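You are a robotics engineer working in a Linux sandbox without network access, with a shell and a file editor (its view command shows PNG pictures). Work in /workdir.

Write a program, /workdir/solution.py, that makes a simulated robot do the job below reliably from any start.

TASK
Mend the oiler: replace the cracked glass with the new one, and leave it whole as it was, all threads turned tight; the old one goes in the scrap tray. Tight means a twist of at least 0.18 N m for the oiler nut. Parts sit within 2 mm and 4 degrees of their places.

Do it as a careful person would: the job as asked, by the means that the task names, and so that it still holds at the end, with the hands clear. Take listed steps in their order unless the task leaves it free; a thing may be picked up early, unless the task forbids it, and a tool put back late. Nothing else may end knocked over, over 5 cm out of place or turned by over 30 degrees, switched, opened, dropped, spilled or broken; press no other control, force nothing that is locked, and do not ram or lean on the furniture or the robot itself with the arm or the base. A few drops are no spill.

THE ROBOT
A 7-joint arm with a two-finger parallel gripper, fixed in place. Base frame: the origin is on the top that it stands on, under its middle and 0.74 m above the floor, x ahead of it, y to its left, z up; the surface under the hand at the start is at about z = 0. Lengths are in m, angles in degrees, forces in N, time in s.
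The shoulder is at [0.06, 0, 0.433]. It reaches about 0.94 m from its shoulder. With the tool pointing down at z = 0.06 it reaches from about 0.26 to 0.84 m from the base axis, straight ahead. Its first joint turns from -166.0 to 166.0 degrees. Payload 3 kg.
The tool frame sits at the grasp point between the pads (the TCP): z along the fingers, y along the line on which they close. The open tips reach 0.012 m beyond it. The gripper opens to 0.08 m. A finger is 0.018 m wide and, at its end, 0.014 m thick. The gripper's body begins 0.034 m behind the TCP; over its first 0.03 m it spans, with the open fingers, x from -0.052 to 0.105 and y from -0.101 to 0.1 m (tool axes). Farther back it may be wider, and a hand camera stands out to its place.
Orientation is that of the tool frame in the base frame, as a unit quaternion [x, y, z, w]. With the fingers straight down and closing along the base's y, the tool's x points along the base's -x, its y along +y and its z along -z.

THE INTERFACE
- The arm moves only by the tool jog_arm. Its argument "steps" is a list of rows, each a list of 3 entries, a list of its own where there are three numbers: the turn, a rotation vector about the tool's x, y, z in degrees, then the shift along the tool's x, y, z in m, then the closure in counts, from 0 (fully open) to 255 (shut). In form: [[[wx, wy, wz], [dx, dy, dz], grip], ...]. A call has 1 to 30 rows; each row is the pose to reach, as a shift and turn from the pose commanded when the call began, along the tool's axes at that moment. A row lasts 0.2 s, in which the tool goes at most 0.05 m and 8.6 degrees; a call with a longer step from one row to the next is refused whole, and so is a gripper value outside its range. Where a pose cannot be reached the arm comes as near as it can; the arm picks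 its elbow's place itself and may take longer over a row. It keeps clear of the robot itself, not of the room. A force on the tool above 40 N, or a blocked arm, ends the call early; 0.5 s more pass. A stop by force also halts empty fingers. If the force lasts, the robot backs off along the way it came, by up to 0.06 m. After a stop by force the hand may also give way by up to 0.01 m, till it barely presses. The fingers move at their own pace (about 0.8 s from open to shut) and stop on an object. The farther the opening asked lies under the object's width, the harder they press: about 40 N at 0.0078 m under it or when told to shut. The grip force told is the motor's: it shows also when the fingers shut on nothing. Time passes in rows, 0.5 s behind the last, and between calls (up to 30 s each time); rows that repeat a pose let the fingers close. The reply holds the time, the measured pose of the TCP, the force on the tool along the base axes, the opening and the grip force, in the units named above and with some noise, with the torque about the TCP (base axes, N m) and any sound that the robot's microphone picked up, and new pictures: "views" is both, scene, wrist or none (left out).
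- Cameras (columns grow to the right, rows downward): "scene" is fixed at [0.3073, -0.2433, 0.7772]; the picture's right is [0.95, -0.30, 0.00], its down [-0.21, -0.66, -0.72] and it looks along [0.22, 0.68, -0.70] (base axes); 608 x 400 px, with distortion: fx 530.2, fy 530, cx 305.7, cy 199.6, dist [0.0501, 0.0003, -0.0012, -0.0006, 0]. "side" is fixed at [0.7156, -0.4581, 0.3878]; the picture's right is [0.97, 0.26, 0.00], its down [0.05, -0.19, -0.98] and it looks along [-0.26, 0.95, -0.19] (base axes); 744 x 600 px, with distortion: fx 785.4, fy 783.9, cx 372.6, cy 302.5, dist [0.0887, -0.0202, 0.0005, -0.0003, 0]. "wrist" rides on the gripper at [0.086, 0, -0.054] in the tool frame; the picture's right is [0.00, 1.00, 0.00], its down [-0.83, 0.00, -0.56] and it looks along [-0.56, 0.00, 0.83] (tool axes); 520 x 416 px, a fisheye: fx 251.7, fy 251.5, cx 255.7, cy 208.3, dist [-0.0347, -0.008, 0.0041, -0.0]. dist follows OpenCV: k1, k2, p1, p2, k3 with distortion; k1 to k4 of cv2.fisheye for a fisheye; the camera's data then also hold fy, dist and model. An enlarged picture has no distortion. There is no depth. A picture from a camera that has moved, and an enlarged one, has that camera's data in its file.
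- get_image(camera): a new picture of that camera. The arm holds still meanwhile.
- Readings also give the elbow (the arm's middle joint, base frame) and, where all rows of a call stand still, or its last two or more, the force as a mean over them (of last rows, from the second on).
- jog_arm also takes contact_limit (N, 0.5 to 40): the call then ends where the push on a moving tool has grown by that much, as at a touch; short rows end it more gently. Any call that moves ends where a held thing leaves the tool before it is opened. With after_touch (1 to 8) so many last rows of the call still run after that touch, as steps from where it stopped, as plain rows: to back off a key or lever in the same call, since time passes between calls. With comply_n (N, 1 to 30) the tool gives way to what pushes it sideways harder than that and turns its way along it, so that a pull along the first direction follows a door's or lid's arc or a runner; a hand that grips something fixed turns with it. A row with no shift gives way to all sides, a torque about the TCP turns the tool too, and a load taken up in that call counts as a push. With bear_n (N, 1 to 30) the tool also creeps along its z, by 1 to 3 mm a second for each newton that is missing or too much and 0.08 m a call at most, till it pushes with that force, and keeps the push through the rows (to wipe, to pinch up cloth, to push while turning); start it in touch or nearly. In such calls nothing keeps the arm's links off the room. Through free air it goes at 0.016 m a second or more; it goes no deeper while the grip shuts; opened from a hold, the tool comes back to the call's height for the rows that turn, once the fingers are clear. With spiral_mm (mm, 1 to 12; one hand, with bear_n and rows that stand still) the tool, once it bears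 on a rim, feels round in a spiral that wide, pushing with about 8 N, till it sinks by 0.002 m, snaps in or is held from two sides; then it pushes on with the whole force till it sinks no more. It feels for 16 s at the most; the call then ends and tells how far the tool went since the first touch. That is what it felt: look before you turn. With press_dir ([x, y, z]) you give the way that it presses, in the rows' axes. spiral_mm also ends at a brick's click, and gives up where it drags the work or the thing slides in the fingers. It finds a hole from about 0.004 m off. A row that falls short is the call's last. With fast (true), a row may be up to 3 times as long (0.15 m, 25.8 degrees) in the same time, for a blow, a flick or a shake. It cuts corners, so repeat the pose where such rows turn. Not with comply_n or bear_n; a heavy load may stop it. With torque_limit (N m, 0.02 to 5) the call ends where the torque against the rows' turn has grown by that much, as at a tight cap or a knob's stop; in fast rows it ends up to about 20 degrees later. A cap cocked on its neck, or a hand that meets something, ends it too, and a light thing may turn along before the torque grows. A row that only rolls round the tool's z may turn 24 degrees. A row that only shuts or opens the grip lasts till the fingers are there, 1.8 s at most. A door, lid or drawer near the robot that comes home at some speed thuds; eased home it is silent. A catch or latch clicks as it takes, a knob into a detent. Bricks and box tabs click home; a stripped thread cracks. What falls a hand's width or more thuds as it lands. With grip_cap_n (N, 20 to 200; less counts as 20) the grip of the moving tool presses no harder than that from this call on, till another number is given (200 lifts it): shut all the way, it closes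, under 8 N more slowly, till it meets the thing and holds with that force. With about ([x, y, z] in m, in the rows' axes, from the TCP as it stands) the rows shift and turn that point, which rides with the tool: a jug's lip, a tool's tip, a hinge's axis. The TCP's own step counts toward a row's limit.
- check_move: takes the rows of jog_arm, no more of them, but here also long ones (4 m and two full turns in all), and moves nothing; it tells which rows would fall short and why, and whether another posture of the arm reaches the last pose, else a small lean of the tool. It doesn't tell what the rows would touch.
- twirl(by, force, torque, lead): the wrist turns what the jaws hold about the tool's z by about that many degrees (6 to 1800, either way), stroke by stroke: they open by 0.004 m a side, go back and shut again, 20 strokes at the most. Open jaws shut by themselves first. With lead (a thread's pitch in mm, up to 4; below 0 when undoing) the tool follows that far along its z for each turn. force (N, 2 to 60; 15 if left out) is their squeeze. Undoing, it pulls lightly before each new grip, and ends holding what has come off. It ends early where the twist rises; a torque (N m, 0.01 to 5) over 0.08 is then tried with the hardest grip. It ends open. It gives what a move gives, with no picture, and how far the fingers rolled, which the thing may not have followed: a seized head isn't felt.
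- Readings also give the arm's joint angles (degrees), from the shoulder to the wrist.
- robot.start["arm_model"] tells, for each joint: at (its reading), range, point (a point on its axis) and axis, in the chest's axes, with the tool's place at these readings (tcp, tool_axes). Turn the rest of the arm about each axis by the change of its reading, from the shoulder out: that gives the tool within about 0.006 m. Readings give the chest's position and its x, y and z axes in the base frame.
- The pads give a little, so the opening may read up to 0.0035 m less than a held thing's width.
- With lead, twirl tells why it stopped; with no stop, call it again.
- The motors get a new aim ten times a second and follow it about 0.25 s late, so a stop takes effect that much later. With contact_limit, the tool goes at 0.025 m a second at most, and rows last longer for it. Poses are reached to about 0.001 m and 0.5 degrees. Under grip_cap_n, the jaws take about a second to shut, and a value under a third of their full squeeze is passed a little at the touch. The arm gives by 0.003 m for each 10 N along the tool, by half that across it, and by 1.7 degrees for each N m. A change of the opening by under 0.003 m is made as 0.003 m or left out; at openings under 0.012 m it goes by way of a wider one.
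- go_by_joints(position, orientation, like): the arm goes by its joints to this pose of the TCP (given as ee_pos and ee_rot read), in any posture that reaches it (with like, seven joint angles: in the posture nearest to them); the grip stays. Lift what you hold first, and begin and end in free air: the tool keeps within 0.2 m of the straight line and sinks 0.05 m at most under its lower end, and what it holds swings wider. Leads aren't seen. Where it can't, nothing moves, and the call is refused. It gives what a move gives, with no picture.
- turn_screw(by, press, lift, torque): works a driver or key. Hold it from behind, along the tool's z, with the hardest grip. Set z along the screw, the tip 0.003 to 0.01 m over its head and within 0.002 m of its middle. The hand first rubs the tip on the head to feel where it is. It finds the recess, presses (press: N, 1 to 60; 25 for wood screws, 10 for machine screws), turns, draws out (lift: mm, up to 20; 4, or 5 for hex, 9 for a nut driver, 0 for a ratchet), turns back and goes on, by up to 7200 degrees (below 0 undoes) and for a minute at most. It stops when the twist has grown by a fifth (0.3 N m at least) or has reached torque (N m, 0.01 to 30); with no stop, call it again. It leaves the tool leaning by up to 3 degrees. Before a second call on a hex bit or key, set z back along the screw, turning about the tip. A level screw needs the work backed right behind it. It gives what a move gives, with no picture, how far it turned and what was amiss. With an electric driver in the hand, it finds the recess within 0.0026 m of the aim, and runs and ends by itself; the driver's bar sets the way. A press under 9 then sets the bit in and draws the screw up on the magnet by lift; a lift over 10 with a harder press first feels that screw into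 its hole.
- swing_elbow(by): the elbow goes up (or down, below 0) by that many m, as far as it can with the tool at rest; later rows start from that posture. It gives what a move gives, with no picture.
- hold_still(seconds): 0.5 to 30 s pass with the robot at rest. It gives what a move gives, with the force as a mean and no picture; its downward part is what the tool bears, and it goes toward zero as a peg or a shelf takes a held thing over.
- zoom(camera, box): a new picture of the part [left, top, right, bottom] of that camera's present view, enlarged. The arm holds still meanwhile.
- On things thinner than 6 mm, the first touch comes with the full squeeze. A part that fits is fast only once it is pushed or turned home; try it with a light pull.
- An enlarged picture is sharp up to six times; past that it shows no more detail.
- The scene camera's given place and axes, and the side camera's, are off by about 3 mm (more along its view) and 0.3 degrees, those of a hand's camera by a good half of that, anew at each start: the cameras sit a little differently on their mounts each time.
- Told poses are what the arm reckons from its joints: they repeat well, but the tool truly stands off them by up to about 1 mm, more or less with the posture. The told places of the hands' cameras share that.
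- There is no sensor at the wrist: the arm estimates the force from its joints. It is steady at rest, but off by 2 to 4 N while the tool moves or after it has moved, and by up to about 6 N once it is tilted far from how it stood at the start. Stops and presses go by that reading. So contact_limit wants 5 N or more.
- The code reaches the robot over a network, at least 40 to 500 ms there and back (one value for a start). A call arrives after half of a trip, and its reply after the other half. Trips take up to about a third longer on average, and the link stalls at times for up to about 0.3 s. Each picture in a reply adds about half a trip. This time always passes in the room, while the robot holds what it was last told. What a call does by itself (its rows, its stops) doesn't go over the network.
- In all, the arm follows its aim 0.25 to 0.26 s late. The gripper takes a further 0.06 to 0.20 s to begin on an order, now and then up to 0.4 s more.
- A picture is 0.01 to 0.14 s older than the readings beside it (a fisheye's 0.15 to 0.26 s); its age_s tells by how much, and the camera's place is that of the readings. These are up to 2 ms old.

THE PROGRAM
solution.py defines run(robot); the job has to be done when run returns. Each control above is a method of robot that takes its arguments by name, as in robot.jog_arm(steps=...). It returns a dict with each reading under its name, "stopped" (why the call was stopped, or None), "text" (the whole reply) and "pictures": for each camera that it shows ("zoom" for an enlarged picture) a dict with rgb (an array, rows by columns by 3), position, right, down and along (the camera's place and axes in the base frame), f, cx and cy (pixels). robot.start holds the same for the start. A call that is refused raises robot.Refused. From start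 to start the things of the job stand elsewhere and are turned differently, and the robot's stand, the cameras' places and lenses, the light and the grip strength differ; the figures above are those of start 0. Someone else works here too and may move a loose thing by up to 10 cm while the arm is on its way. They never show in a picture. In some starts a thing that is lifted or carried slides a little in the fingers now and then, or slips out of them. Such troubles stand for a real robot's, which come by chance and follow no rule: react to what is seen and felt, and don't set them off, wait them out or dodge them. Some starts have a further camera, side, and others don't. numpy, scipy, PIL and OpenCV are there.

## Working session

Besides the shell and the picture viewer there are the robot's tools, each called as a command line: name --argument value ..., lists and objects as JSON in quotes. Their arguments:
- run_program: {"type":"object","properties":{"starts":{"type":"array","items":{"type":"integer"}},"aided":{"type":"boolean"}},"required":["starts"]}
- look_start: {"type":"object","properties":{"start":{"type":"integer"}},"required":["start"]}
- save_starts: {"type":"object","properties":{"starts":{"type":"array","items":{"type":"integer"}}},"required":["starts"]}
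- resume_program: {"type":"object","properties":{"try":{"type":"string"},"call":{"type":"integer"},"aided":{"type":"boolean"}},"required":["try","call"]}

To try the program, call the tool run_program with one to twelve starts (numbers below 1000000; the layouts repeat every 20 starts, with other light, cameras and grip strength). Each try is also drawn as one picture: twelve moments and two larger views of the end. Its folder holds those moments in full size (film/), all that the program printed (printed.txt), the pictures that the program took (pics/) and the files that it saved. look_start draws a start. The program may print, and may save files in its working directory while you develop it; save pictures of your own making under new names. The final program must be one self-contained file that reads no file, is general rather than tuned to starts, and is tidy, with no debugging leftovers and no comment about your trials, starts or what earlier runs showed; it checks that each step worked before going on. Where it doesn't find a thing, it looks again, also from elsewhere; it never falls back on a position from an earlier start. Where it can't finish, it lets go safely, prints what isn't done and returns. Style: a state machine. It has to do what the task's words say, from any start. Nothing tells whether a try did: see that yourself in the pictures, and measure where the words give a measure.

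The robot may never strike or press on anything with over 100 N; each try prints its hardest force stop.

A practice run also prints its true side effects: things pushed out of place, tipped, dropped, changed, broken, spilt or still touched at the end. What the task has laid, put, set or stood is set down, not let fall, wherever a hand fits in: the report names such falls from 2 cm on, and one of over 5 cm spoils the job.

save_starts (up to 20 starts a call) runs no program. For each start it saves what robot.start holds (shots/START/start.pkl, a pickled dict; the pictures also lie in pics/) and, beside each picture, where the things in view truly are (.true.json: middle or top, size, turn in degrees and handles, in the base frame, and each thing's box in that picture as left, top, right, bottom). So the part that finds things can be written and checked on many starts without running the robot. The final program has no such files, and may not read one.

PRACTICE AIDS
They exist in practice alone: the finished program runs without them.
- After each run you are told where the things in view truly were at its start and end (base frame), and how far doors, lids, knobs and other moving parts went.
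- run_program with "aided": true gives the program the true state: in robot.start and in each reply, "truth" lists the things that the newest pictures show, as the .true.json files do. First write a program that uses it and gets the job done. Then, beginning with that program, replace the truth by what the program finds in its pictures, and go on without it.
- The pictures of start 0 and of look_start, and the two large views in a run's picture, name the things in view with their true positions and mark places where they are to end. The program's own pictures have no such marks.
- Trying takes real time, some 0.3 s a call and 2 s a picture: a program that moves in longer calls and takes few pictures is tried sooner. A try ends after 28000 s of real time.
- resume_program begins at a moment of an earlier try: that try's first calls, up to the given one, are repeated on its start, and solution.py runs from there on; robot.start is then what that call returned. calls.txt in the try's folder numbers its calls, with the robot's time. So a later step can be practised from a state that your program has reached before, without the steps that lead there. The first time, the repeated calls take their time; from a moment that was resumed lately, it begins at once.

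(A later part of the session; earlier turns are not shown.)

```bash
cd /workdir && cat src/a_vision.py
```

```text
"""Mend a drip oiler: take off nut and cover, swap the cracked glass for the new one, close it up.

The parts are bodies of revolution. They are found by fitting their outlines to pictures of the
hand camera, and every grip, release and seat is checked before the next state begins.
Lengths are in m and angles in degrees; part drawings are in mm.
"""
from collections import Counter, namedtuple
from enum import Enum

import cv2
import numpy as np
from scipy import ndimage
from scipy.spatial.transform import Rotation

MM = 0.001
UP = np.array([0.0, 0.0, 1.0])

Pose = namedtuple("Pose", "pos axis")
Fit = namedtuple("Fit", "pose score evidence")


def unit(v):
    return v / np.linalg.norm(v, axis=-1, keepdims=True)


def heading(angle):
    return np.array([np.cos(np.radians(angle)), np.sin(np.radians(angle)), 0.0])


def bearing(v):
    return np.degrees(np.arctan2(v[1], v[0]))


def at(xy, z):
    return np.array([xy[0], xy[1], z])


def apart(a, b):
    """Distance as seen from above."""
    return np.linalg.norm(np.asarray(a)[..., :2] - np.asarray(b)[..., :2], axis=-1)


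def lean(axis):
    """Angle between an axis and the vertical."""
    return np.degrees(np.arccos(np.clip(axis[2], -1, 1)))


def directions(widest, step=15):
    """Axes about `step` apart that lean by up to `widest`."""
    axes = []
    for tip in np.radians(np.arange(0, widest + 1, step)):
        count = max(1, round(360 * np.sin(tip) / step))
        axes += [np.sin(tip) * heading(360 * k / count) + np.cos(tip) * UP for k in range(count)]
    return axes


def square_grid(half, step):
    """Level offsets that fill a square, as rows by columns by 3."""
    ticks = step * np.arange(-round(half / step), round(half / step) + 1)
    x, y = np.meshgrid(ticks, ticks, indexing="ij")
    return np.stack([x, y, np.zeros_like(x)], -1)


# ---------------------------------------------------------------- shapes

class Shape:
    """A body of revolution, drawn as polygons of (radius, height) in mm; its pose is at its foot."""

    CELL = 0.1

    def __init__(self, *polygons, clear=False):
        self.polygons = [np.array(p, float) for p in polygons]
        self.clear = clear
        corners = np.vstack(self.polygons)
        self.rings = corners[corners[:, 0] > 0] * MM
        self.walls = [np.array([a[0], a[1], b[1]]) * MM for p in self.polygons
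                      for a, b in zip(p, np.roll(p, -1, 0)) if a[0] == b[0] and b[1] - a[1] > 2]
        self.radius, self.height = corners.max(0) * MM
        section = np.zeros((int(corners[:, 1].max() / self.CELL) + 5,
                            int(corners[:, 0].max() / self.CELL) + 3), np.uint8)
        for p in self.polygons:
            cv2.fillPoly(section, [np.round(p / self.CELL + [0, 2]).astype(np.int32)], 1)
        self.section = cv2.erode(section, np.ones((5, 5), np.uint8)).astype(bool)

    def raised(self, height):
        return [p + [0, height / MM] for p in self.polygons]

    def middle(self, pose):
        return pose.pos + pose.axis * self.height / 2

    def extent(self, pose):
        """Heights of the lowest and of the highest point."""
        centres = pose.pos[2] + self.rings[:, 1] * pose.axis[2]
        spans = self.rings[:, 0] * np.linalg.norm(pose.axis[:2])
        return (centres - spans).min(), (centres + spans).max()

    def resting(self, place, axis):
        """The pose with that axis whose middle is over the place and whose lowest point is as high as it."""
        pose = Pose(place - axis * self.height / 2, axis)
        return Pose(pose.pos + UP * (place[2] - self.extent(pose)[0]), axis)

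    def hides(self, pose, points):
        """Which points lie inside the opaque material."""
        if self.clear:
            return np.zeros(points.shape[:-1], bool)
        h = (points - pose.pos) @ pose.axis
        r = np.linalg.norm(points - pose.pos - h[..., None] * pose.axis, axis=-1)
        rows, cols = self.section.shape
        return self.section[np.clip(np.round(h / MM / self.CELL + 2), 0, rows - 1).astype(int),
                            np.clip(np.round(r / MM / self.CELL), 0, cols - 1).astype(int)]

    def outline(self, pose, view, step, hiders=()):
        """Points and tangents of the edges that the view can see."""
        to_eye = view.eye - pose.pos
        across = to_eye - (to_eye @ pose.axis) * pose.axis + 1e-7 * np.cross(pose.axis, [1, 2, 3])
        u = unit(across)
        v = np.cross(pose.axis, u)
        points, tangents = [], []
        for r, h in self.rings:
            t = np.linspace(0, 2 * np.pi, max(10, int(2 * np.pi * r / step)), endpoint=False)[:, None]
            points.append(pose.pos + h * pose.axis + r * (np.cos(t) * u + np.sin(t) * v))
            tangents.append(np.cos(t) * v - np.sin(t) * u)
        for r, low, high in self.walls:
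            c = r / np.linalg.norm(across)
            h = np.arange(low + step / 2, high, step)[:, None]
            for side in (1, -1) if c < 0.95 else ():
                points.append(pose.pos + h * pose.axis + r * (c * u + side * np.sqrt(1 - c * c) * v))
                tangents.append(np.tile(pose.axis, (len(h), 1)))
        points, tangents = np.vstack(points), np.vstack(tangents)
        reach = np.r_[0.5, 1.0, 1.7, np.arange(2.5, 90, 1.5)] * MM
        rays = points[:, None] + reach[:, None] * unit(view.eye - points)[:, None]
        hidden = self.hides(pose, rays) | view.hand_hides(rays)
        for shape, place in hiders:
            hidden |= shape.hides(place, rays)
        seen = ~hidden.any(1)
        return points[seen], tangents[seen]


NUT = Shape([(4.7, 0), (9.8, 0), (9.8, 4), (14, 4), (14, 15.5), (13.65, 16), (4.7, 16), (4.2, 15.6),
             (4.2, 0.4)])
COVER = Shape([(26, 0), (29, 0), (29, 7.6), (27.6, 9), (11, 9), (11, 21), (10, 22), (4.9, 22),
               (4.5, 21.6), (4.5, 6), (26, 6)])
GLASS = Shape([(21.9, 0), (24.2, 0), (25, 0.8), (25, 54.2), (24.2, 55), (21.9, 55), (21.5, 54.6),
               (21.5, 0.4)], clear=True)
STEM = Shape([(0, 68), (4, 68), (4, 150.5), (2.9, 152), (0, 152)])
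CUP = Shape([(0, 62), (29, 62), (29, 74), (27.1, 74), (25.6, 72.5), (25.6, 68), (0, 68)])

GLASS_SEAT, COVER_SEAT, NUT_SEAT = 0.068, 0.117, 0.139
TRAY_HALF, TRAY_FLOOR, TRAY_RIM = (0.065, 0.055), 0.004, 0.022
HEAD = Shape(*COVER.raised(COVER_SEAT), *NUT.raised(NUT_SEAT))


# ---------------------------------------------------------------- pictures

class View:
    """A picture with its camera; `hand` is the tool's (position, rotation, opening) for the hand camera."""

    def __init__(self, picture, hand=None, mount=np.zeros(6)):
        self.picture, self.hand = picture, hand
        self.rgb = cv2.GaussianBlur(picture["rgb"].astype(np.float32), (0, 0), 0.9)
        self.tone = np.sqrt(self.rgb + 8)
        self.remount(mount)
        slopes = np.linalg.norm(self.tone[2:, ::3] - self.tone[:-2, ::3], axis=-1) / 2
        self.grain = max(0.015, np.percentile(slopes[self.rgb[1:-1, ::3].max(-1) > 20], 35))
        hue, saturation, value = cv2.split(cv2.cvtColor(self.rgb / 255, cv2.COLOR_RGB2HSV))
        self.green = (hue > 62) & (hue < 170) & (saturation > 0.1) & (value > 0.08)
        self.brass = (hue > 26) & (hue <= 62) & (saturation + 0.4 * value > 0.66)
        self.red = ((hue < 15) | (hue > 345)) & (saturation > 0.35) & (value > 0.2)

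    def remount(self, mount):
        """Applies the hand camera's offset (shift and turn, in tool axes) from its told place."""
        self.eye = np.array(self.picture["position"], float)
        self.axes = np.array([self.picture[k] for k in ("right", "down", "along")], float)
        if self.hand:
            rotation = self.hand[1]
            self.eye += rotation.apply(mount[:3])
            self.axes = Rotation.from_rotvec(rotation.apply(mount[3:])).apply(self.axes)

    def project(self, points):
        return project(self.picture, (points - self.eye) @ self.axes.T)

    def shows(self, points):
        """Which points fall in the picture."""
        rows, cols = self.rgb.shape[:2]
        uv = self.project(points)
        ahead = unit(points - self.eye) @ self.axes[2] > 0.5
        return ahead & (uv > 1).all(-1) & (uv < [cols - 2, rows - 2]).all(-1)

    def read(self, image, points):
        """The values of an image of this view at a rows by columns by 3 array of points; 0 outside."""
        return sample(image.astype(np.float32), self.project(points)) * self.shows(points)

    def detail(self):
        """Fine contrast, in units of the picture's usual one: this is how clear glass shows."""
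        grey = self.tone.mean(-1)
        band = np.abs(cv2.GaussianBlur(grey, (0, 0), 0.7) - cv2.GaussianBlur(grey, (0, 0), 2.0))
        return np.minimum(band / (np.median(band[self.rgb.max(-1) > 20]) + 1e-3), 8)

    def hand_hides(self, points):
        """Which points lie inside the fingers or the palm."""
        if not self.hand:
            return np.zeros(points.shape[:-1], bool)
        position, rotation, opening = self.hand
        x, y, z = np.moveaxis((points - position) @ rotation.as_matrix(), -1, 0)
        out = np.abs(y) - opening / 2 - 0.75 * np.clip(-z - 0.009, 0, 0.018)
        finger = (np.abs(x) < 0.0105) & (out > 0) & (out < 0.016) & (z < 0.013) & (z > -0.04)
        palm = (np.abs(x) < 0.026) & (np.abs(y) < 0.1) & (z < -0.034) & (z > -0.1)
        return finger | palm

    def normals(self, points, tangents):
        """Pixel places of edge points and the edges' unit normals there."""
        uv = self.project(points)
        along = unit(self.project(points + 1e-5 * tangents) - uv + 1e-12)
        return uv, along[:, ::-1] * [-1, 1]

    def edges_near(self, uv, normal, reach):
        """Offsets along the normals (px) and strengths (0 to 1) of the edges near the given places."""
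        steps = np.arange(-reach - 2, reach + 3.0)
        line = uv[:, None] + steps[:, None] * normal[:, None]
        tone = np.mean([sample(self.tone, line + k * normal[:, None, ::-1] * [1, -1])
                        for k in (-4, -2, 0, 2, 4)], 0)
        slope = np.linalg.norm(tone[:, 2:] - tone[:, :-2], axis=-1) / 2
        before, here, after = slope[:, :-2], slope[:, 1:-1], slope[:, 2:]
        peak = (here >= before) & (here > after)
        shift = np.where(peak, (after - before) / (2 * np.maximum(2 * here - before - after, 1e-9)), 0)
        return steps[2:-2] + shift, peak * self.strength(here)

    def strength(self, slope):
        ratio = (slope / (1.6 * self.grain)) ** 4
        return ratio / (1 + ratio)

    def edge_maps(self, spread):
        """Edge strength for eight directions of the normal, spread over some pixels."""
        gx, gy = (cv2.Sobel(self.tone, cv2.CV_32F, *d) / 8 for d in ((1, 0), (0, 1)))
        size = 2 * int(round(spread)) + 1
        disc = cv2.getStructuringElement(cv2.MORPH_ELLIPSE, (size, size))
        maps = []
        for angle in np.arange(8) * np.pi / 8:
            c, s = float(np.cos(angle)), float(np.sin(angle))
            line = np.zeros((7, 7), np.float32)
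            cv2.line(line, (round(3 + 3 * s), round(3 - 3 * c)), (round(3 - 3 * s), round(3 + 3 * c)), 1)
            across, along = (np.linalg.norm(cv2.filter2D(g, -1, line / line.sum()), axis=-1)
                             for g in (gx * c + gy * s, gy * c - gx * s))
            strength = self.strength(np.maximum(across - along, 0)).astype(np.float32)
            maps.append(cv2.GaussianBlur(cv2.dilate(strength, disc), (0, 0), max(spread / 2, 0.5)))
        return np.array(maps)


def project(camera, q):
    """Pixel places of points given in the camera's axes."""
    x, y, z = np.moveaxis(q, -1, 0)
    k = camera.get("dist")
    if camera.get("model") == "fisheye":
        r = np.hypot(x, y) + 1e-12
        t = np.arctan2(r, z)
        scale = t * (1 + k[0] * t ** 2 + k[1] * t ** 4 + k[2] * t ** 6 + k[3] * t ** 8) / r
        u, v = x * scale, y * scale
    else:
        u, v = x / np.maximum(z, 1e-3), y / np.maximum(z, 1e-3)
        if k is not None:
            r2 = np.minimum(u * u + v * v, 2)
            scale = 1 + k[0] * r2 + k[1] * r2 ** 2 + k[4] * r2 ** 3
            u, v = (u * scale + 2 * k[2] * u * v + k[3] * (r2 + 2 * u * u),
                    v * scale + 2 * k[3] * u * v + k[2] * (r2 + 2 * v * v))
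    return np.stack([camera["f"] * u + camera["cx"], camera.get("fy", camera["f"]) * v + camera["cy"]], -1)


def sample(image, uv):
    """The image at a rows by columns by 2 array of pixel places."""
    return cv2.remap(image, uv.astype(np.float32), None, cv2.INTER_LINEAR, borderMode=cv2.BORDER_REPLICATE)


# ---------------------------------------------------------------- outline fitting

def edge_terms(shape, pose, view, reach, hiders):
    """For each visible edge point: how it moves in the picture (px per m), and the edges near it."""
    points, tangents = shape.outline(pose, view, 1.2 * MM, hiders)
    inside = view.shows(points)
    points, tangents = points[inside], tangents[inside]
    if len(points) < 20:
        return None
    uv, normal = view.normals(points, tangents)
    gain = np.stack([((view.project(points + 1e-5 * e) - uv) * normal).sum(1) for e in np.eye(3)], 1) / 1e-5
    scale = np.median(np.linalg.norm(gain, axis=1))
    offsets, strengths = view.edges_near(uv, normal, int(np.ceil(reach * scale)) + 2)
    return points, gain, scale, offsets, strengths


def refine(shape, pose, views, slack, hiders=(), mount=None, blur=1.2 * MM):
    """Moves a pose until the shape's outline lies on the edges in the views.

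    slack is how far the pose may be off: sideways, in height and in lean. A given mount of
    the hand camera is adjusted in place along with it.
    """
    free = 6 if mount is None else 12
    spread = np.r_[slack[0], slack[0], slack[1], [np.radians(slack[2])] * 3, [2 * MM] * 3, [0.003] * 3][:free]
    moved = np.zeros(free)
    for sigma in np.geomspace(blur, 0.12 * MM, 5):
        terms = [(view, edge_terms(shape, pose, view, 3 * sigma, hiders)) for view in views]
        terms = [(view, t) for view, t in terms if t]
        if not terms:
            return Fit(pose, 0.0, 0.0)
        pivot = shape.middle(pose)
        step = np.zeros(free)
        for _ in range(6):
            lhs, rhs = np.diag(spread ** -2), -moved / spread ** 2
            for view, (points, gain, scale, offsets, strengths) in terms:
                rows = [gain, np.cross(points - pivot, gain)]
                if mount is not None:
                    tool = view.hand[1].as_matrix()
                    rows += [-gain @ tool, -np.cross(points - view.eye, gain) @ tool]
                rows = np.hstack(rows)
                width = max(sigma * scale, 0.7)
                near = strengths * np.exp(-0.5 * ((offsets - (rows @ step)[:, None]) / width) ** 2)
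                total = near.sum(1) + 1e-9
                weight = total / (total + 0.15) / (4 * width) ** 2
                lhs += rows.T @ (rows * weight[:, None])
                rhs += rows.T @ (weight * (near * offsets).sum(1) / total)
            step = np.linalg.solve(lhs, rhs)
        moved += step
        axis = Rotation.from_rotvec(step[3:6]).apply(pose.axis)
        pose = Pose(pivot + step[:3] - axis * shape.height / 2, axis)
        if mount is not None:
            mount += step[6:]
            for view in views:
                view.remount(mount)
    return rate(shape, pose, views, hiders)


def rate(shape, pose, views, hiders=()):
    """How much of the outline lies on edges: as a share, and as a sum over what is there by chance."""
    hits = []
    for view in views:
        terms = edge_terms(shape, pose, view, 0.6 * MM, hiders)
        if terms:
            _, _, scale, offsets, strengths = terms
            hits.append((strengths * np.exp(-0.5 * (offsets / max(0.2 * MM * scale, 0.8)) ** 2)).max(1))
    hits = np.concatenate(hits) if hits else np.zeros(1)
    return Fit(pose, hits.mean(), (hits - 0.3).sum())


def scan(shape, poses, view, shifts, step, keep, hiders=()):
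    """The few best of the given poses, each tried at all of the shifts."""
    scale = view.picture["f"] / np.linalg.norm(shape.middle(poses[0]) - view.eye)
    maps = view.edge_maps(0.5 * step * scale)
    maps -= np.array([cv2.blur(m, (int(10 * MM * scale) + 3,) * 2) for m in maps]) / 2
    limit = np.array(maps.shape[:0:-1]) - 1
    found = []
    for pose in poses:
        points, tangents = shape.outline(pose, view, max(3 * MM, 3 / scale), hiders)
        if len(points) < 10:
            continue
        _, normal = view.normals(points, tangents)
        bins = np.round(np.arctan2(normal[:, 1], normal[:, 0]) * 8 / np.pi).astype(int) % 8
        uv = np.round(view.project(points + shifts[:, None])).astype(int)
        inside = ((uv >= 0) & (uv <= limit)).all(-1)
        uv = np.clip(uv, 0, limit)
        scores = (maps[bins, uv[..., 1], uv[..., 0]] * inside).mean(1)
        for _ in range(keep):
            best = scores.argmax()
            found.append((scores[best], Pose(pose.pos + shifts[best], pose.axis)))
            scores[np.linalg.norm(shifts - shifts[best], axis=1) < 2.5 * step] = -1
    return [pose for _, pose in sorted(found, key=lambda f: -f[0])[:keep]]


def search(shape, poses, views, half, slack, hiders=(), keep=4, rise=0.0):
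    """The best fit near any of the poses: within `half` sideways and `rise` in height."""
    step = max(1.5 * MM, half / 14)
    levels = step * np.arange(-round(rise / step), round(rise / step) + 1)
    shifts = (square_grid(half, step) + levels[:, None, None, None] * UP).reshape(-1, 3)
    starts = scan(shape, poses, views[0], shifts, step, keep, hiders)
    fits = [refine(shape, start, views, slack, hiders, blur=0.8 * step) for start in starts]
    return max(fits, key=lambda f: f.evidence, default=Fit(poses[0], 0.0, 0.0))
```

```bash
cd /workdir && cat src/b_bench.py src/c_arm.py
```

```text
# ---------------------------------------------------------------- the bench

def ring(radius, z, count=8):
    return [at(radius * heading(angle), z) for angle in np.arange(count) * 360 / count]


def peaks(scores, places, least, spacing):
    """The places of the local maxima above `least`, the best first."""
    top = (scores == ndimage.maximum_filter(scores, spacing)) & (scores > least)
    found = []
    for place in places[top][np.argsort(-scores[top])]:
        if all(apart(place, other) > 0.03 for other in found):
            found.append(place)
    return found


def calibrate(views, fits, mount):
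    """Finds the oiler's axis and the hand camera's true mount from views of its head all round."""
    terms = np.vstack([np.hstack([np.eye(3)[:, :2], -view.hand[1].as_matrix()]) for view in views])
    rough = np.linalg.lstsq(terms, np.concatenate([fit.pose.pos for fit in fits]), rcond=None)[0]
    mount[:3] += rough[2:]
    for view in views:
        view.remount(mount)
    pose = refine(HEAD, Pose(at(rough, 0), UP), views, (0.01, 1e-5, 0.01), mount=mount).pose
    return at(pose.pos, 0), min(rate(HEAD, pose, [view]).score for view in views)


def oiler_candidates(views):
    """Places where the views show a small brass head on a dark foot, the likeliest first."""
    grid = square_grid(0.88, 0.008)
    scores = np.zeros(grid.shape[:2])
    for view in views:
        def share(mask, offsets):
            return np.mean([view.read(mask, grid + offset) for offset in offsets], 0)

        dark = ~view.green & ~view.brass & (view.rgb.max(-1) < np.median(view.rgb.max(-1)))
        head = share(view.brass, ring(0.02, 0.125) + ring(0, 0.15, 1))
        alone = share(~view.brass, ring(0.07, 0.16))
        foot = share(dark, ring(0.02, 0.015)) * share(view.green, ring(0.1, 0))
        scores += head * alone ** 2 * (0.1 + foot)
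    scores[np.abs(apart(grid, UP) - 0.56) > 0.3] = 0
    return peaks(ndimage.gaussian_filter(scores, 1), grid, 0.08, 9)


class Bench:
    """A map of the table round the oiler: what is bare, where the tray is, how high things stand."""

    CELL = 0.003

    def __init__(self, oiler):
        self.oiler = oiler
        self.cells = oiler + square_grid(0.51, self.CELL)
        self.bare = np.zeros(self.cells.shape[:2], bool)
        self.tray = None

    def index(self, points):
        ij = np.round((points[..., :2] - self.cells[0, 0, :2]) / self.CELL).astype(int)
        return tuple(np.moveaxis(np.clip(ij, 0, len(self.cells) - 1), -1, 0))

    def in_sight(self, view, z):
        """Cells whose points at height z the view sees steeply and past the oiler."""
        points = self.cells + z * UP
        seen = view.shows(points) & (apart(points, view.eye) < 1.1 * (view.eye[2] - z))
        for h in np.arange(0.04, 0.16, 0.01):
            seen &= apart(points + (view.eye - points) * (h - z) / (view.eye[2] - z), self.oiler) > 0.036
        return seen

    def note(self, view, load=None):
        """Takes in a picture from above; `load` is the middle of a part that hides some of it."""
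        seen = self.in_sight(view, 0)
        if load is not None:
            rays, to_load = unit(self.cells - view.eye), load - view.eye
            seen &= np.linalg.norm(np.cross(rays, to_load), axis=-1) > 0.045
        rough = ndimage.gaussian_filter(view.read(view.detail(), self.cells), 3) > 2.3
        self.bare[seen] = ((view.read(view.green, self.cells) > 0.5) & ~rough)[seen]
        return self.find_tray(view)

    def find_tray(self, view):
        """Looks for a whole red rectangle of the tray's size; tells whether there was one."""
        red = view.read(view.red, self.cells + TRAY_RIM * UP) > 0.5
        labels, count = ndimage.label(ndimage.binary_opening(red, np.ones((2, 2))))
        for k in range(1, count + 1):
            spots = self.cells[labels == k][:, :2].astype(np.float32)
            centre, size, angle = cv2.minAreaRect(spots)
            corners = np.c_[cv2.boxPoints((centre, size, angle)), np.full(4, TRAY_RIM)]
            if (0.095 < min(size) and max(size) < 0.17 and view.shows(corners).all()
                    and len(spots) * self.CELL ** 2 > 0.5 * size[0] * size[1]):
                self.tray = Pose(at(centre, TRAY_FLOOR), heading(angle + 90 * (size[1] > size[0])))
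                return True
        return False

    def in_tray(self, points):
        """How far points lie inside the tray's outer edge."""
        if self.tray is None:
            return np.full(np.shape(points)[:-1], -1.0)
        offset = points - self.tray.pos
        return np.minimum(TRAY_HALF[0] - np.abs(offset @ self.tray.axis),
                          TRAY_HALF[1] - np.abs(offset @ np.cross(UP, self.tray.axis)))

    def on_oiler(self, point, within=0.035):
        return apart(point, self.oiler) < within and point[2] > GLASS_SEAT

    def floor(self, place):
        return TRAY_FLOOR if self.in_tray(place) > 0 else 0.0

    def heights(self, parts):
        """How high things stand in each cell, with the given parts; large unknown things count as tall."""
        to_oiler, in_tray = apart(self.cells, self.oiler), self.in_tray(self.cells)
        unknown = ~self.bare & (to_oiler > 0.11) & (in_tray < -0.03)
        heights = 0.13 * ndimage.binary_opening(unknown, np.ones((30, 30)), border_value=1)
        heights[in_tray > -0.002] = TRAY_RIM
        heights[in_tray > 0.007] = TRAY_FLOOR
        heights[(to_oiler < 0.08) & ~self.bare] = 0.014
        heights[to_oiler < 0.04] = 0.045
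        heights[to_oiler < CUP.radius] = CUP.height
        heights[to_oiler < STEM.radius] = STEM.height
        for part in parts:
            under = apart(self.cells, part.middle) < part.shape.radius + self.CELL
            heights[under] = np.maximum(heights[under], part.shape.extent(part.pose)[1])
        return heights

    def room(self, parts):
        """Distance of each cell from whatever is not bare table."""
        room = ndimage.distance_transform_edt(self.bare) * self.CELL
        for part in parts:
            room = np.minimum(room, apart(self.cells, part.middle) - part.shape.radius)
        return room

    def free_spot(self, parts, wanted):
        """A bare spot within easy reach, with the wanted room round it if there is any, near the oiler."""
        to_oiler = apart(self.cells, self.oiler)
        scores = np.minimum(np.minimum(self.room(parts), to_oiler - 0.06), wanted) - 0.15 * to_oiler
        scores -= np.maximum(np.abs(apart(self.cells, UP) - 0.54) - 0.13, 0)
        return self.cells[np.unravel_index(scores.argmax(), scores.shape)].copy()

    def spots(self, view, yellow):
        """Places where the view shows something small, of brass or amber, or else of clear glass."""
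        z, cue = 0.012, view.brass
        if not yellow:
            opaque = ndimage.binary_opening(~view.green, np.ones((4, 4)))
            plain = ~ndimage.binary_dilation(opaque, iterations=5)
            z, cue = 0.035, np.maximum(view.detail() - 2, 0) * plain / 4
        cue = view.read(cue, self.cells + z * UP) * self.in_sight(view, z)
        scores = ndimage.gaussian_filter(cue, 5) - ndimage.gaussian_filter(cue, 15)
        return peaks(scores, self.cells, 0.06, 13)


# ---------------------------------------------------------------- the arm

SHOULDER = np.array([0.06, 0.0, 0.433])
WRIST_BACK, WRIST_REACH = 0.21, 0.79     # from the tool back to the wrist, and from there to the shoulder
FULL_OPENING = 0.08

Stance = namedtuple("Stance", "pos yaw tilt")


class Trouble(Exception):
    """A step did not work; its state may be tried again."""


def wrap(angle):
    return (angle + 180) % 360 - 180


def attitude(yaw, tilt):
    """Fingers down and the camera looking along the yaw; a positive tilt lifts the camera's side."""
    return Rotation.from_euler("ZY", [yaw, 180 + tilt], degrees=True)


def wrist_middle(place):
    """The yaw at which the last joint is in the middle of its range."""
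    return bearing(place - SHOULDER) + 45


def hand_points(opening):
    """Points that fill the fingers, palm, camera and wrist, in tool axes."""
    inner = opening / 2 / MM
    boxes = [((-26, 26), (-101, 101), (-100, -34)), ((-52, -26), (-17, 17), (-80, -36)),
             ((70, 94), (-15, 15), (-75, -45)), ((94, 105), (-15, 15), (-75, -60)),
             ((-45, 45), (-90, 45), (-250, -100))]
    for side in (1, -1):
        boxes += [((-9, 9), (side * inner, side * (inner + 14)), (-10, 12)),
                  ((-10, 10), (side * (inner + 10), side * (inner + 26)), (-34, -14))]
    grids = [np.meshgrid(*(np.linspace(a, b, int(abs(b - a) / 12) + 2) for a, b in box)) for box in boxes]
    return np.vstack([np.stack(grid, -1).reshape(-1, 3) for grid in grids]) * MM


class Arm:
    """Moves in terms of place, yaw and tilt, and takes pictures."""

    def __init__(self, robot):
        self.robot = robot
        self.grip = 0
        self.load_width = None
        self.mount = np.zeros(6)
        self.read(robot.start)
        self.lens = robot.start["pictures"]["wrist"]
        self.lens_place = self.rot.inv().apply(np.array(self.lens["position"]) - self.pos)
        self.lens_axes = self.rot.inv().apply([self.lens[k] for k in ("right", "down", "along")])

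    def read(self, reply):
        self.pos = np.array(reply["ee_pos"], float)
        self.rot = Rotation.from_quat(reply["ee_rot"])
        self.width = reply["width"]
        self.twist = reply["ft_torque"][2]
        _, across, along = self.rot.as_matrix().T
        rough = bearing(self.pos - SHOULDER) - reply["joint angles"][6]
        self.yaw = rough + wrap(bearing(across) - 90 - rough)
        self.tilt = np.degrees(np.arctan2(-along @ heading(self.yaw), -along[2]))

    def call(self, control, **arguments):
        """Runs a control and tells why it stopped, if it did; a lost load is a Trouble."""
        reply = getattr(self.robot, control)(**arguments)
        self.read(reply)
        stopped = reply["stopped"] or ""
        if self.load_width and (self.width < self.load_width - 4 * MM or "left the tool" in stopped):
            self.load_width = None
            raise Trouble("the part has slipped out of the fingers")
        return stopped

    def row(self, pos, yaw, tilt):
        back = self.rot.inv()
        turn = (back * attitude(yaw, tilt)).as_rotvec(degrees=True)
        return [turn.tolist(), back.apply(pos - self.pos).tolist(), self.grip]

    def path(self, goal, stride):
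        """Stances that lead to the goal on an arc round the base."""
        a, b = (np.array([apart(p, SHOULDER), bearing(p - SHOULDER), p[2], yaw, tilt])
                for p, yaw, tilt in ((self.pos, self.yaw, self.tilt), goal))
        d = b - a
        length = np.linalg.norm([d[0], max(a[0], b[0]) * np.radians(d[1]), d[2]])
        count = int(max(length / stride, np.hypot(d[3], d[4]) / 7.5)) + 1
        return [Stance(at(SHOULDER + r * heading(azimuth), z), yaw, tilt)
                for r, azimuth, z, yaw, tilt in np.linspace(a, b, count + 1)[1:]]

    def follow(self, stances, **limits):
        for first in range(0, len(stances), 30):
            stopped = self.call("jog_arm", steps=[self.row(*s) for s in stances[first:first + 30]], **limits)
            if stopped:
                return stopped
        return ""

    def move(self, goal, stride=0.03):
        stopped = self.follow(self.path(goal, stride))
        if stopped or np.linalg.norm(self.pos - goal.pos) > 8 * MM:
            raise Trouble(f"the arm did not get there: {stopped or 'out of reach'}")

    def move_exactly(self, goal):
        self.move(goal, 0.01)
        for _ in range(2):
            if np.linalg.norm(self.pos - goal.pos) > 0.3 * MM:
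                self.move(goal)

    def at_height(self, z):
        return Stance(at(self.pos, z), self.yaw, self.tilt)

    def feel(self, goal, stride=2 * MM):
        """Moves slowly towards the goal and tells whether a touch stopped it."""
        return bool(self.follow(self.path(goal, stride), contact_limit=6))

    def reaches(self, goal):
        wrist = goal.pos - attitude(goal.yaw, goal.tilt).apply([0, 0, WRIST_BACK])
        if np.linalg.norm(wrist - SHOULDER) > WRIST_REACH:
            return False
        reply = self.robot.check_move(steps=[self.row(*s) for s in self.path(goal, 1.0)[::-3][::-1]])
        return "fall short" not in reply["text"]

    def still(self, **limits):
        return self.call("jog_arm", steps=[[[0, 0, 0], [0, 0, 0], self.grip]] * 2, **limits)

    def open(self, width=FULL_OPENING):
        self.load_width = None
        self.grip = int(255 * max(0, 1 - width / FULL_OPENING))
        self.still()

    def close(self, force):
        self.grip = 255
        self.still(grip_cap_n=force)

    def hand(self):
        return self.pos, self.rot, self.width

    def picture(self, camera="wrist"):
        self.call("hold_still", seconds=0.5)
        picture = self.robot.get_image(camera=camera)["pictures"][camera]
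        return View(picture, self.hand() if camera == "wrist" else None, self.mount)

    def look(self, target, radius, camera="wrist"):
        """An enlarged view of a ball round the target, or None where the camera does not show it."""
        lens = self.robot.start["pictures"][camera]
        eye, axes = lens["position"], np.array([lens[k] for k in ("right", "down", "along")])
        if camera == "wrist":
            self.call("hold_still", seconds=0.5)
            eye, axes = self.pos + self.rot.apply(self.lens_place), self.rot.apply(self.lens_axes)
        ray = axes @ (target - eye)
        size = np.array(lens["rgb"].shape[1::-1])
        centre = project(lens, ray)
        if unit(ray)[2] < 0.5 or (centre < 8).any() or (centre > size - 8).any():
            return None
        half = int(np.clip(lens["f"] * radius / np.linalg.norm(ray), 40, 150))
        left, top = np.clip(centre - half, 0, size - 2 * half - 1).astype(int).tolist()
        reply = self.robot.zoom(camera=camera, box=[left, top, left + 2 * half, top + 2 * half])
        return View(reply["pictures"]["zoom"], self.hand() if camera == "wrist" else None, self.mount)
```

```bash
cd /workdir && cat src/d_hands.py
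```

```text
# ---------------------------------------------------------------- finding and handling the parts

SEEN = 0.45          # share of an outline that must lie on edges
HOVER = 0.045        # height over a grasp from which the last look is taken
OVERVIEW = 0.33      # height of the tool for pictures of the table


class Part:
    """A loose part. `pose` is where it was last seen; `hold` is its pose in tool axes while it is held."""

    def __init__(self, name, shape, neck, waist, force, yellow=True):
        self.name, self.shape, self.force, self.yellow = name, shape, force, yellow
        self.neck, self.waist = neck, waist     # (height, width) of the grasp when upright, and when not
        self.pose = self.hold = self.lost_at = None

    @property
    def middle(self):
        return self.shape.middle(self.pose)

    @property
    def upright(self):
        return lean(self.pose.axis) < 45

    @property
    def grasp(self):
        return self.neck if self.upright else self.waist

    @property
    def hold_pitch(self):
        """The tilt of the tool that brings the held part upright."""
        return np.degrees(np.arctan2(self.hold.axis[0], -self.hold.axis[2]))

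    def lose(self, place):
        self.pose, self.hold, self.lost_at = None, None, place


class Worker:
    """Finds, picks up, carries, sets down and seats parts."""

    def __init__(self, robot):
        self.arm = Arm(robot)
        self.bench = None
        self.nut = Part("nut", NUT, (0.0145, 0.028), (0.010, 0.028), 30)
        self.cover = Part("cover", COVER, (0.022, 0.022), (0.004, 0.058), 30)
        self.old = Part("cracked glass", GLASS, (0.053, 0.05), (0.043, 0.05), 25)
        self.new = Part("new glass", GLASS, (0.053, 0.05), (0.043, 0.05), 25, yellow=False)
        self.parts = [self.nut, self.cover, self.old, self.new]

    # -- what is known

    def placed(self, but=None):
        return [p for p in self.parts if p.pose and not p.hold and p is not but]

    def load(self):
        return next((p for p in self.parts if p.hold), None)

    def held_pose(self, part):
        return Pose(self.arm.pos + self.arm.rot.apply(part.hold.pos), self.arm.rot.apply(part.hold.axis))

    def note_hold(self, part, pose):
        """Keeps a pose as seen from the tool; the pads keep the part midway between them."""
        back = self.arm.rot.inv()
        part.hold = Pose(back.apply(pose.pos - self.arm.pos) * [1, 0, 1],
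                         unit(back.apply(pose.axis) * [1, 0, 1]))

    def hiders(self, part):
        """The opaque things that may stand between the camera and a part."""
        foot = Pose(self.bench.oiler, UP)
        others = [(p.shape, p.pose) for p in self.placed(but=part) if not p.shape.clear]
        return [(STEM, foot), (CUP, foot)] + others

    # -- moving

    def travel(self, goal):
        """Goes over whatever stands on the way."""
        arm, load = self.arm, self.load()
        heights = self.bench.heights(self.placed())
        near = np.any([apart(self.bench.cells, p) < 0.13 for p in np.linspace(arm.pos, goal.pos, 8)], 0)
        hang = max(0.035, np.hypot(load.neck[0], load.shape.radius) if load else 0)
        z = max(heights[near].max() + hang + 0.01, goal.pos[2])
        if arm.pos[2] < z - 2 * MM:
            arm.move(arm.at_height(z), 0.012 if load else 0.03)
        arm.move(goal._replace(pos=at(goal.pos, z)), 0.025 if load else 0.035)
        if z > goal.pos[2]:
            arm.move(goal, 0.02)

    def best_stance(self, options, opening, part):
        """Of (stance, cost) options, the cheapest that leaves the hand room and is within reach."""
        heights = self.bench.heights(self.placed(but=part))
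        grown = [ndimage.maximum_filter(heights, size) for size in (3, 7, 11, 19)]
        hand = hand_points(opening)
        rated = []
        for stance, cost in options:
            points = stance.pos + attitude(stance.yaw, stance.tilt).apply(hand)
            cells = self.bench.index(points)
            crowded = [(h[cells] > points[:, 2]).any() for h in grown]
            if not crowded[0] and (part.hold or not part.shape.hides(part.pose, points).any()):
                strain = max(abs(stance.yaw - wrist_middle(stance.pos)) - 90, 0) / 60
                turn = abs(stance.yaw - self.arm.yaw) / 300
                rated.append((cost + np.dot(crowded[1:], [3, 2, 1]) + strain + turn, stance))
        for _, stance in sorted(rated, key=lambda r: r[0]):
            if self.arm.reaches(stance):
                return stance
        raise Trouble(f"there is no room for the hand at the {part.name}")

    def yaws(self, place, axis=UP):
        """The yaws within the wrist's range at which the fingers close square to an axis."""
        if np.linalg.norm(axis[:2]) < 0.1:
            yaws = self.arm.yaw + 15 * np.arange(-24, 25)
        else:
            yaws = bearing(axis) + 180 * np.arange(-3, 4)
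        return yaws[np.abs(yaws - wrist_middle(place)) < 140]

    # -- seeing

    def look_at(self, shape, pose, margin=0.012):
        view = self.arm.look(shape.middle(pose), np.hypot(shape.radius, shape.height / 2) + margin)
        if view is None:
            raise Trouble("the hand camera does not show the place")
        return view

    def settle(self, part, fit, view):
        """Lets a fit rest flat on what is under it, unless the picture speaks against that."""
        shape, hiders = part.shape, self.hiders(part)
        free = refine(shape, fit.pose, [view], (0.005, 0.005, 10), hiders)
        middle, axis = shape.middle(free.pose), free.pose.axis
        if self.bench.on_oiler(middle):
            flat, slack = Pose(at(self.bench.oiler, middle[2] - shape.height / 2), UP), (0.0005, 0.005, 0.1)
        else:
            axis = np.sign(axis[2]) * UP if abs(axis[2]) > 0.7 else unit(at(axis, 0))
            ray = middle - view.eye
            flat = shape.resting(at(middle, self.bench.floor(middle)), axis)
            flat = Pose(flat.pos + at(ray, 0) * (shape.middle(flat) - middle)[2] / ray[2], axis)
            slack = (0.005, 0.0002, 0.1 if axis[2] else 2)
        rest = refine(shape, flat, [view], slack, hiders)
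        fit = free if free.evidence > 1.15 * rest.evidence + 3 else rest
        if shape is GLASS and fit.pose.axis[2] < -0.5:
            fit = fit._replace(pose=Pose(fit.pose.pos + fit.pose.axis * shape.height, -fit.pose.axis))
        return fit

    def accept(self, part, fit, view):
        """Takes a fit for the part's pose if it is good, of the right colour and not another part's."""
        fit = self.settle(part, fit, view)
        points = part.shape.outline(fit.pose, view, 2 * MM, self.hiders(part))[0]
        middle = part.shape.middle(fit.pose)
        if (fit.score > SEEN and (view.read(view.brass, points[None]).mean() > 0.25) == part.yellow
                and all(np.linalg.norm(p.middle - middle) > 0.012 for p in self.placed(but=part))):
            part.pose = fit.pose
            return True
        return False

    def sight(self, part):
        """Looks for a part close to where it was last seen; forgets its place if it is not there."""
        view = self.look_at(part.shape, part.pose, 0.02)
        half, rise = (0.003, 0.012) if self.bench.on_oiler(part.middle) else (0.012, 0)
        fit = search(part.shape, [part.pose], [view], half, (half, rise + 0.001, 1), self.hiders(part), rise=rise)
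        if not self.accept(part, fit, view):
            part.lose(part.middle)
        return part.pose is not None

    def identify(self, part, place, half=0.03):
        """Looks closely for the part, turned any way, with its lowest point about at the place."""
        shape = part.shape
        view = self.arm.look(place + 0.015 * UP, shape.radius + half + 0.02)
        if view is None:
            return False
        poses = [shape.resting(place, axis) for axis in directions(90 if shape is GLASS else 180)]
        return self.accept(part, search(shape, poses, [view], half, (0.01, 0.01, 8), self.hiders(part), 8), view)

    def vantage_points(self, place):
        """Stances for pictures of the table: first over the place, then round the oiler."""
        for centre in [place] + [self.bench.oiler + offset for offset in ring(0.15, 0, 4)]:
            radius = np.clip(apart(centre, SHOULDER), 0.33, 0.62)
            centre = at(SHOULDER + radius * heading(bearing(centre - SHOULDER)), OVERVIEW)
            for yaw in sorted(wrist_middle(centre) + np.array([-90, 90]), key=lambda y: abs(y - self.arm.yaw)):
                yield Stance(centre, yaw, 0)

    def survey_table(self):
        load = self.load()
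        view = self.arm.picture()
        return view, self.bench.note(view, load and load.shape.middle(self.held_pose(load)))

    def find(self, part):
        """Searches oiler, table and tray for a part, beginning near where it was lost."""
        bench, near = self.bench, part.lost_at
        for stance in self.vantage_points(near):
            self.travel(stance)
            view, _ = self.survey_table()
            spots = [at(s, bench.floor(s)) for s in bench.spots(view, part.yellow)
                     if all(apart(s, p.middle) > 0.02 for p in self.placed(but=part))][:8]
            order = np.argsort([rank + apart(s, near) / 0.1 for rank, s in enumerate(spots)])
            places = [(spots[k], 0.03) for k in order[:4]]
            if bench.tray:
                places.append((bench.tray.pos, 0.05))
            if bench.on_oiler(near, 0.1):
                level = {NUT: STEM.height, COVER: COVER_SEAT, GLASS: GLASS_SEAT}[part.shape]
                places.insert(0, (at(bench.oiler, level), 0.025))
            if any(self.identify(part, place, half) for place, half in places):
                return
        raise Trouble(f"the {part.name} is nowhere to be seen")

    def check_hold(self, part):
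        """Measures how the held part sits in the fingers, where it may have slid."""
        pose = self.held_pose(part)
        view = self.look_at(part.shape, pose)
        starts = [Pose(pose.pos - slide * MM * UP, pose.axis) for slide in (-3, 0, 3, 6, 9)]
        fit = max((refine(part.shape, start, [view], (0.0003, 0.005, 2), self.hiders(part))
                   for start in starts), key=lambda f: f.evidence)
        if fit.score < SEEN:
            raise Trouble(f"the {part.name} does not sit in the fingers as it should")
        self.note_hold(part, fit.pose)

    # -- picking up

    def plan_grasp(self, part):
        """A grasp with room for the hand that leaves the part as upright in the fingers as may be."""
        height, width = part.grasp
        axis = part.pose.axis
        centre = part.pose.pos + axis * height
        options = []
        for yaw in self.yaws(centre, axis):
            pitch = np.degrees(np.arctan2(-axis @ heading(yaw), axis[2]))
            for tilt in (-30, -15, 0, 15, 30, 45, -np.clip(pitch, -30, 30)):
                for lift in (0, 0.003, 0.006):
                    cost = abs(wrap(pitch + tilt)) * (1 if part.upright else 0.3) + lift / MM
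                    options.append((Stance(centre + lift * UP, yaw, tilt), cost))
        return self.best_stance(options, width + 0.02, part)

    def pick(self, part):
        """Grips a part wherever and however it rests."""
        arm = self.arm
        for _ in range(5):
            if not part.pose:
                self.find(part)
            before, (height, width) = part.pose, part.grasp
            grasp = self.plan_grasp(part)
            arm.open(width + 0.02)
            self.travel(grasp._replace(pos=grasp.pos + HOVER * UP))
            if self.sight(part):
                shift = part.pose.pos - before.pos + (part.pose.axis - before.axis) * height
                if np.linalg.norm(shift) < 0.005 and part.pose.axis @ before.axis > 0.995:
                    break
        else:
            raise Trouble(f"the {part.name} is not where it was seen")
        grasp = grasp._replace(pos=grasp.pos + shift)
        arm.move_exactly(grasp._replace(pos=grasp.pos + 0.025 * UP))
        arm.feel(grasp, 3 * MM)
        if arm.pos[2] > grasp.pos[2] + 3 * MM:
            raise Trouble(f"the fingers met something over the {part.name}")
        arm.close(part.force)
        if not width - 4 * MM < arm.width < width + 2 * MM:
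            raise Trouble(f"the fingers did not close on the {part.name}")
        arm.load_width = arm.width
        self.note_hold(part, part.pose)

    def take(self, part):
        """Ends with the part upright in the fingers; one that has fallen over is turned step by step."""
        for _ in range(5):
            self.pick(part)
            if abs(part.hold_pitch) < 10:
                return
            self.put_aside(part)
        raise Trouble(f"the {part.name} could not be stood up")

    # -- setting down

    def stance_for(self, part, place, yaw, tilt):
        """Where the tool is when the held part rests on the place."""
        rotation = attitude(yaw, tilt)
        pose = part.shape.resting(place, rotation.apply(part.hold.axis))
        return Stance(pose.pos - rotation.apply(part.hold.pos), yaw, tilt)

    def plan_release(self, part, place):
        """A stance that sets the held part down as upright as the hand can, near a pose that it rests in."""
        options = []
        for rest in (0, -90, 90, 180):
            for miss in range(-25, 26, 5):
                tilt = wrap(part.hold_pitch - rest - miss)
                if abs(tilt) < 52:
                    options += [(self.stance_for(part, place, yaw, tilt), abs(rest) / 4 + abs(miss) / 2)
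                                for yaw in self.yaws(place)]
        return self.best_stance(options, self.arm.width + 0.02, part)

    def let_go(self, part):
        arm = self.arm
        part.pose, part.hold = self.held_pose(part), None
        arm.open(arm.width + 0.02)
        arm.move(arm.at_height(arm.pos[2] + HOVER), 0.015)

    def set_down(self, part, stance):
        """Lowers the held part from over the stance until it touches, and lets go."""
        arm = self.arm
        arm.move(stance._replace(pos=stance.pos + 0.02 * UP), 0.02)
        for _ in range(3):
            touched = arm.feel(stance._replace(pos=stance.pos - 0.005 * UP))
            if arm.pos[2] < stance.pos[2] + 0.003:
                break
            self.check_hold(part)
            if touched and part.shape.extent(self.held_pose(part))[0] < self.bench.floor(arm.pos) + 0.003:
                break
        else:
            raise Trouble(f"something is in the way of the {part.name}")
        self.let_go(part)

    def put_aside(self, part):
        """Sets the held part on a spot that is seen to be bare."""
        for _ in range(3):
            spot = self.bench.free_spot(self.placed(), 0.08 if abs(part.hold_pitch) < 10 else 0.13)
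            stance = self.plan_release(part, spot)
            self.travel(stance._replace(pos=stance.pos + 0.12 * UP))
            self.survey_table()
            if self.bench.room(self.placed())[self.bench.index(spot)] > 0.045:
                self.set_down(part, stance)
                if not self.sight(part):
                    self.find(part)
                return
        raise Trouble(f"there is no bare spot for the {part.name}")

    # -- seating

    def stance_on_stem(self, part, height):
        """Where the tool is when the held part is upright round the stem with its foot at that height."""
        yaw = np.clip(self.arm.yaw, *(wrist_middle(self.bench.oiler) + np.array([-100, 100])))
        return self.stance_for(part, at(self.bench.oiler, height), yaw, part.hold_pitch)

    def seat(self, part, mouth, height):
        """Guides the held part in at the height `mouth`, lowers it to `height` and lets go."""
        arm = self.arm
        self.travel(self.stance_on_stem(part, STEM.height + 0.012))
        self.check_hold(part)
        for attempt in range(3):
            arm.move_exactly(self.stance_on_stem(part, mouth + 0.004))
            arm.feel(self.stance_on_stem(part, height - 0.004))
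            if attempt:
                arm.still(bear_n=10, spiral_mm=5)
            self.check_hold(part)
            if self.held_pose(part).pos[2] < height + 0.002:
                self.let_go(part)
                return
        raise Trouble(f"the {part.name} does not go down to its seat")
```

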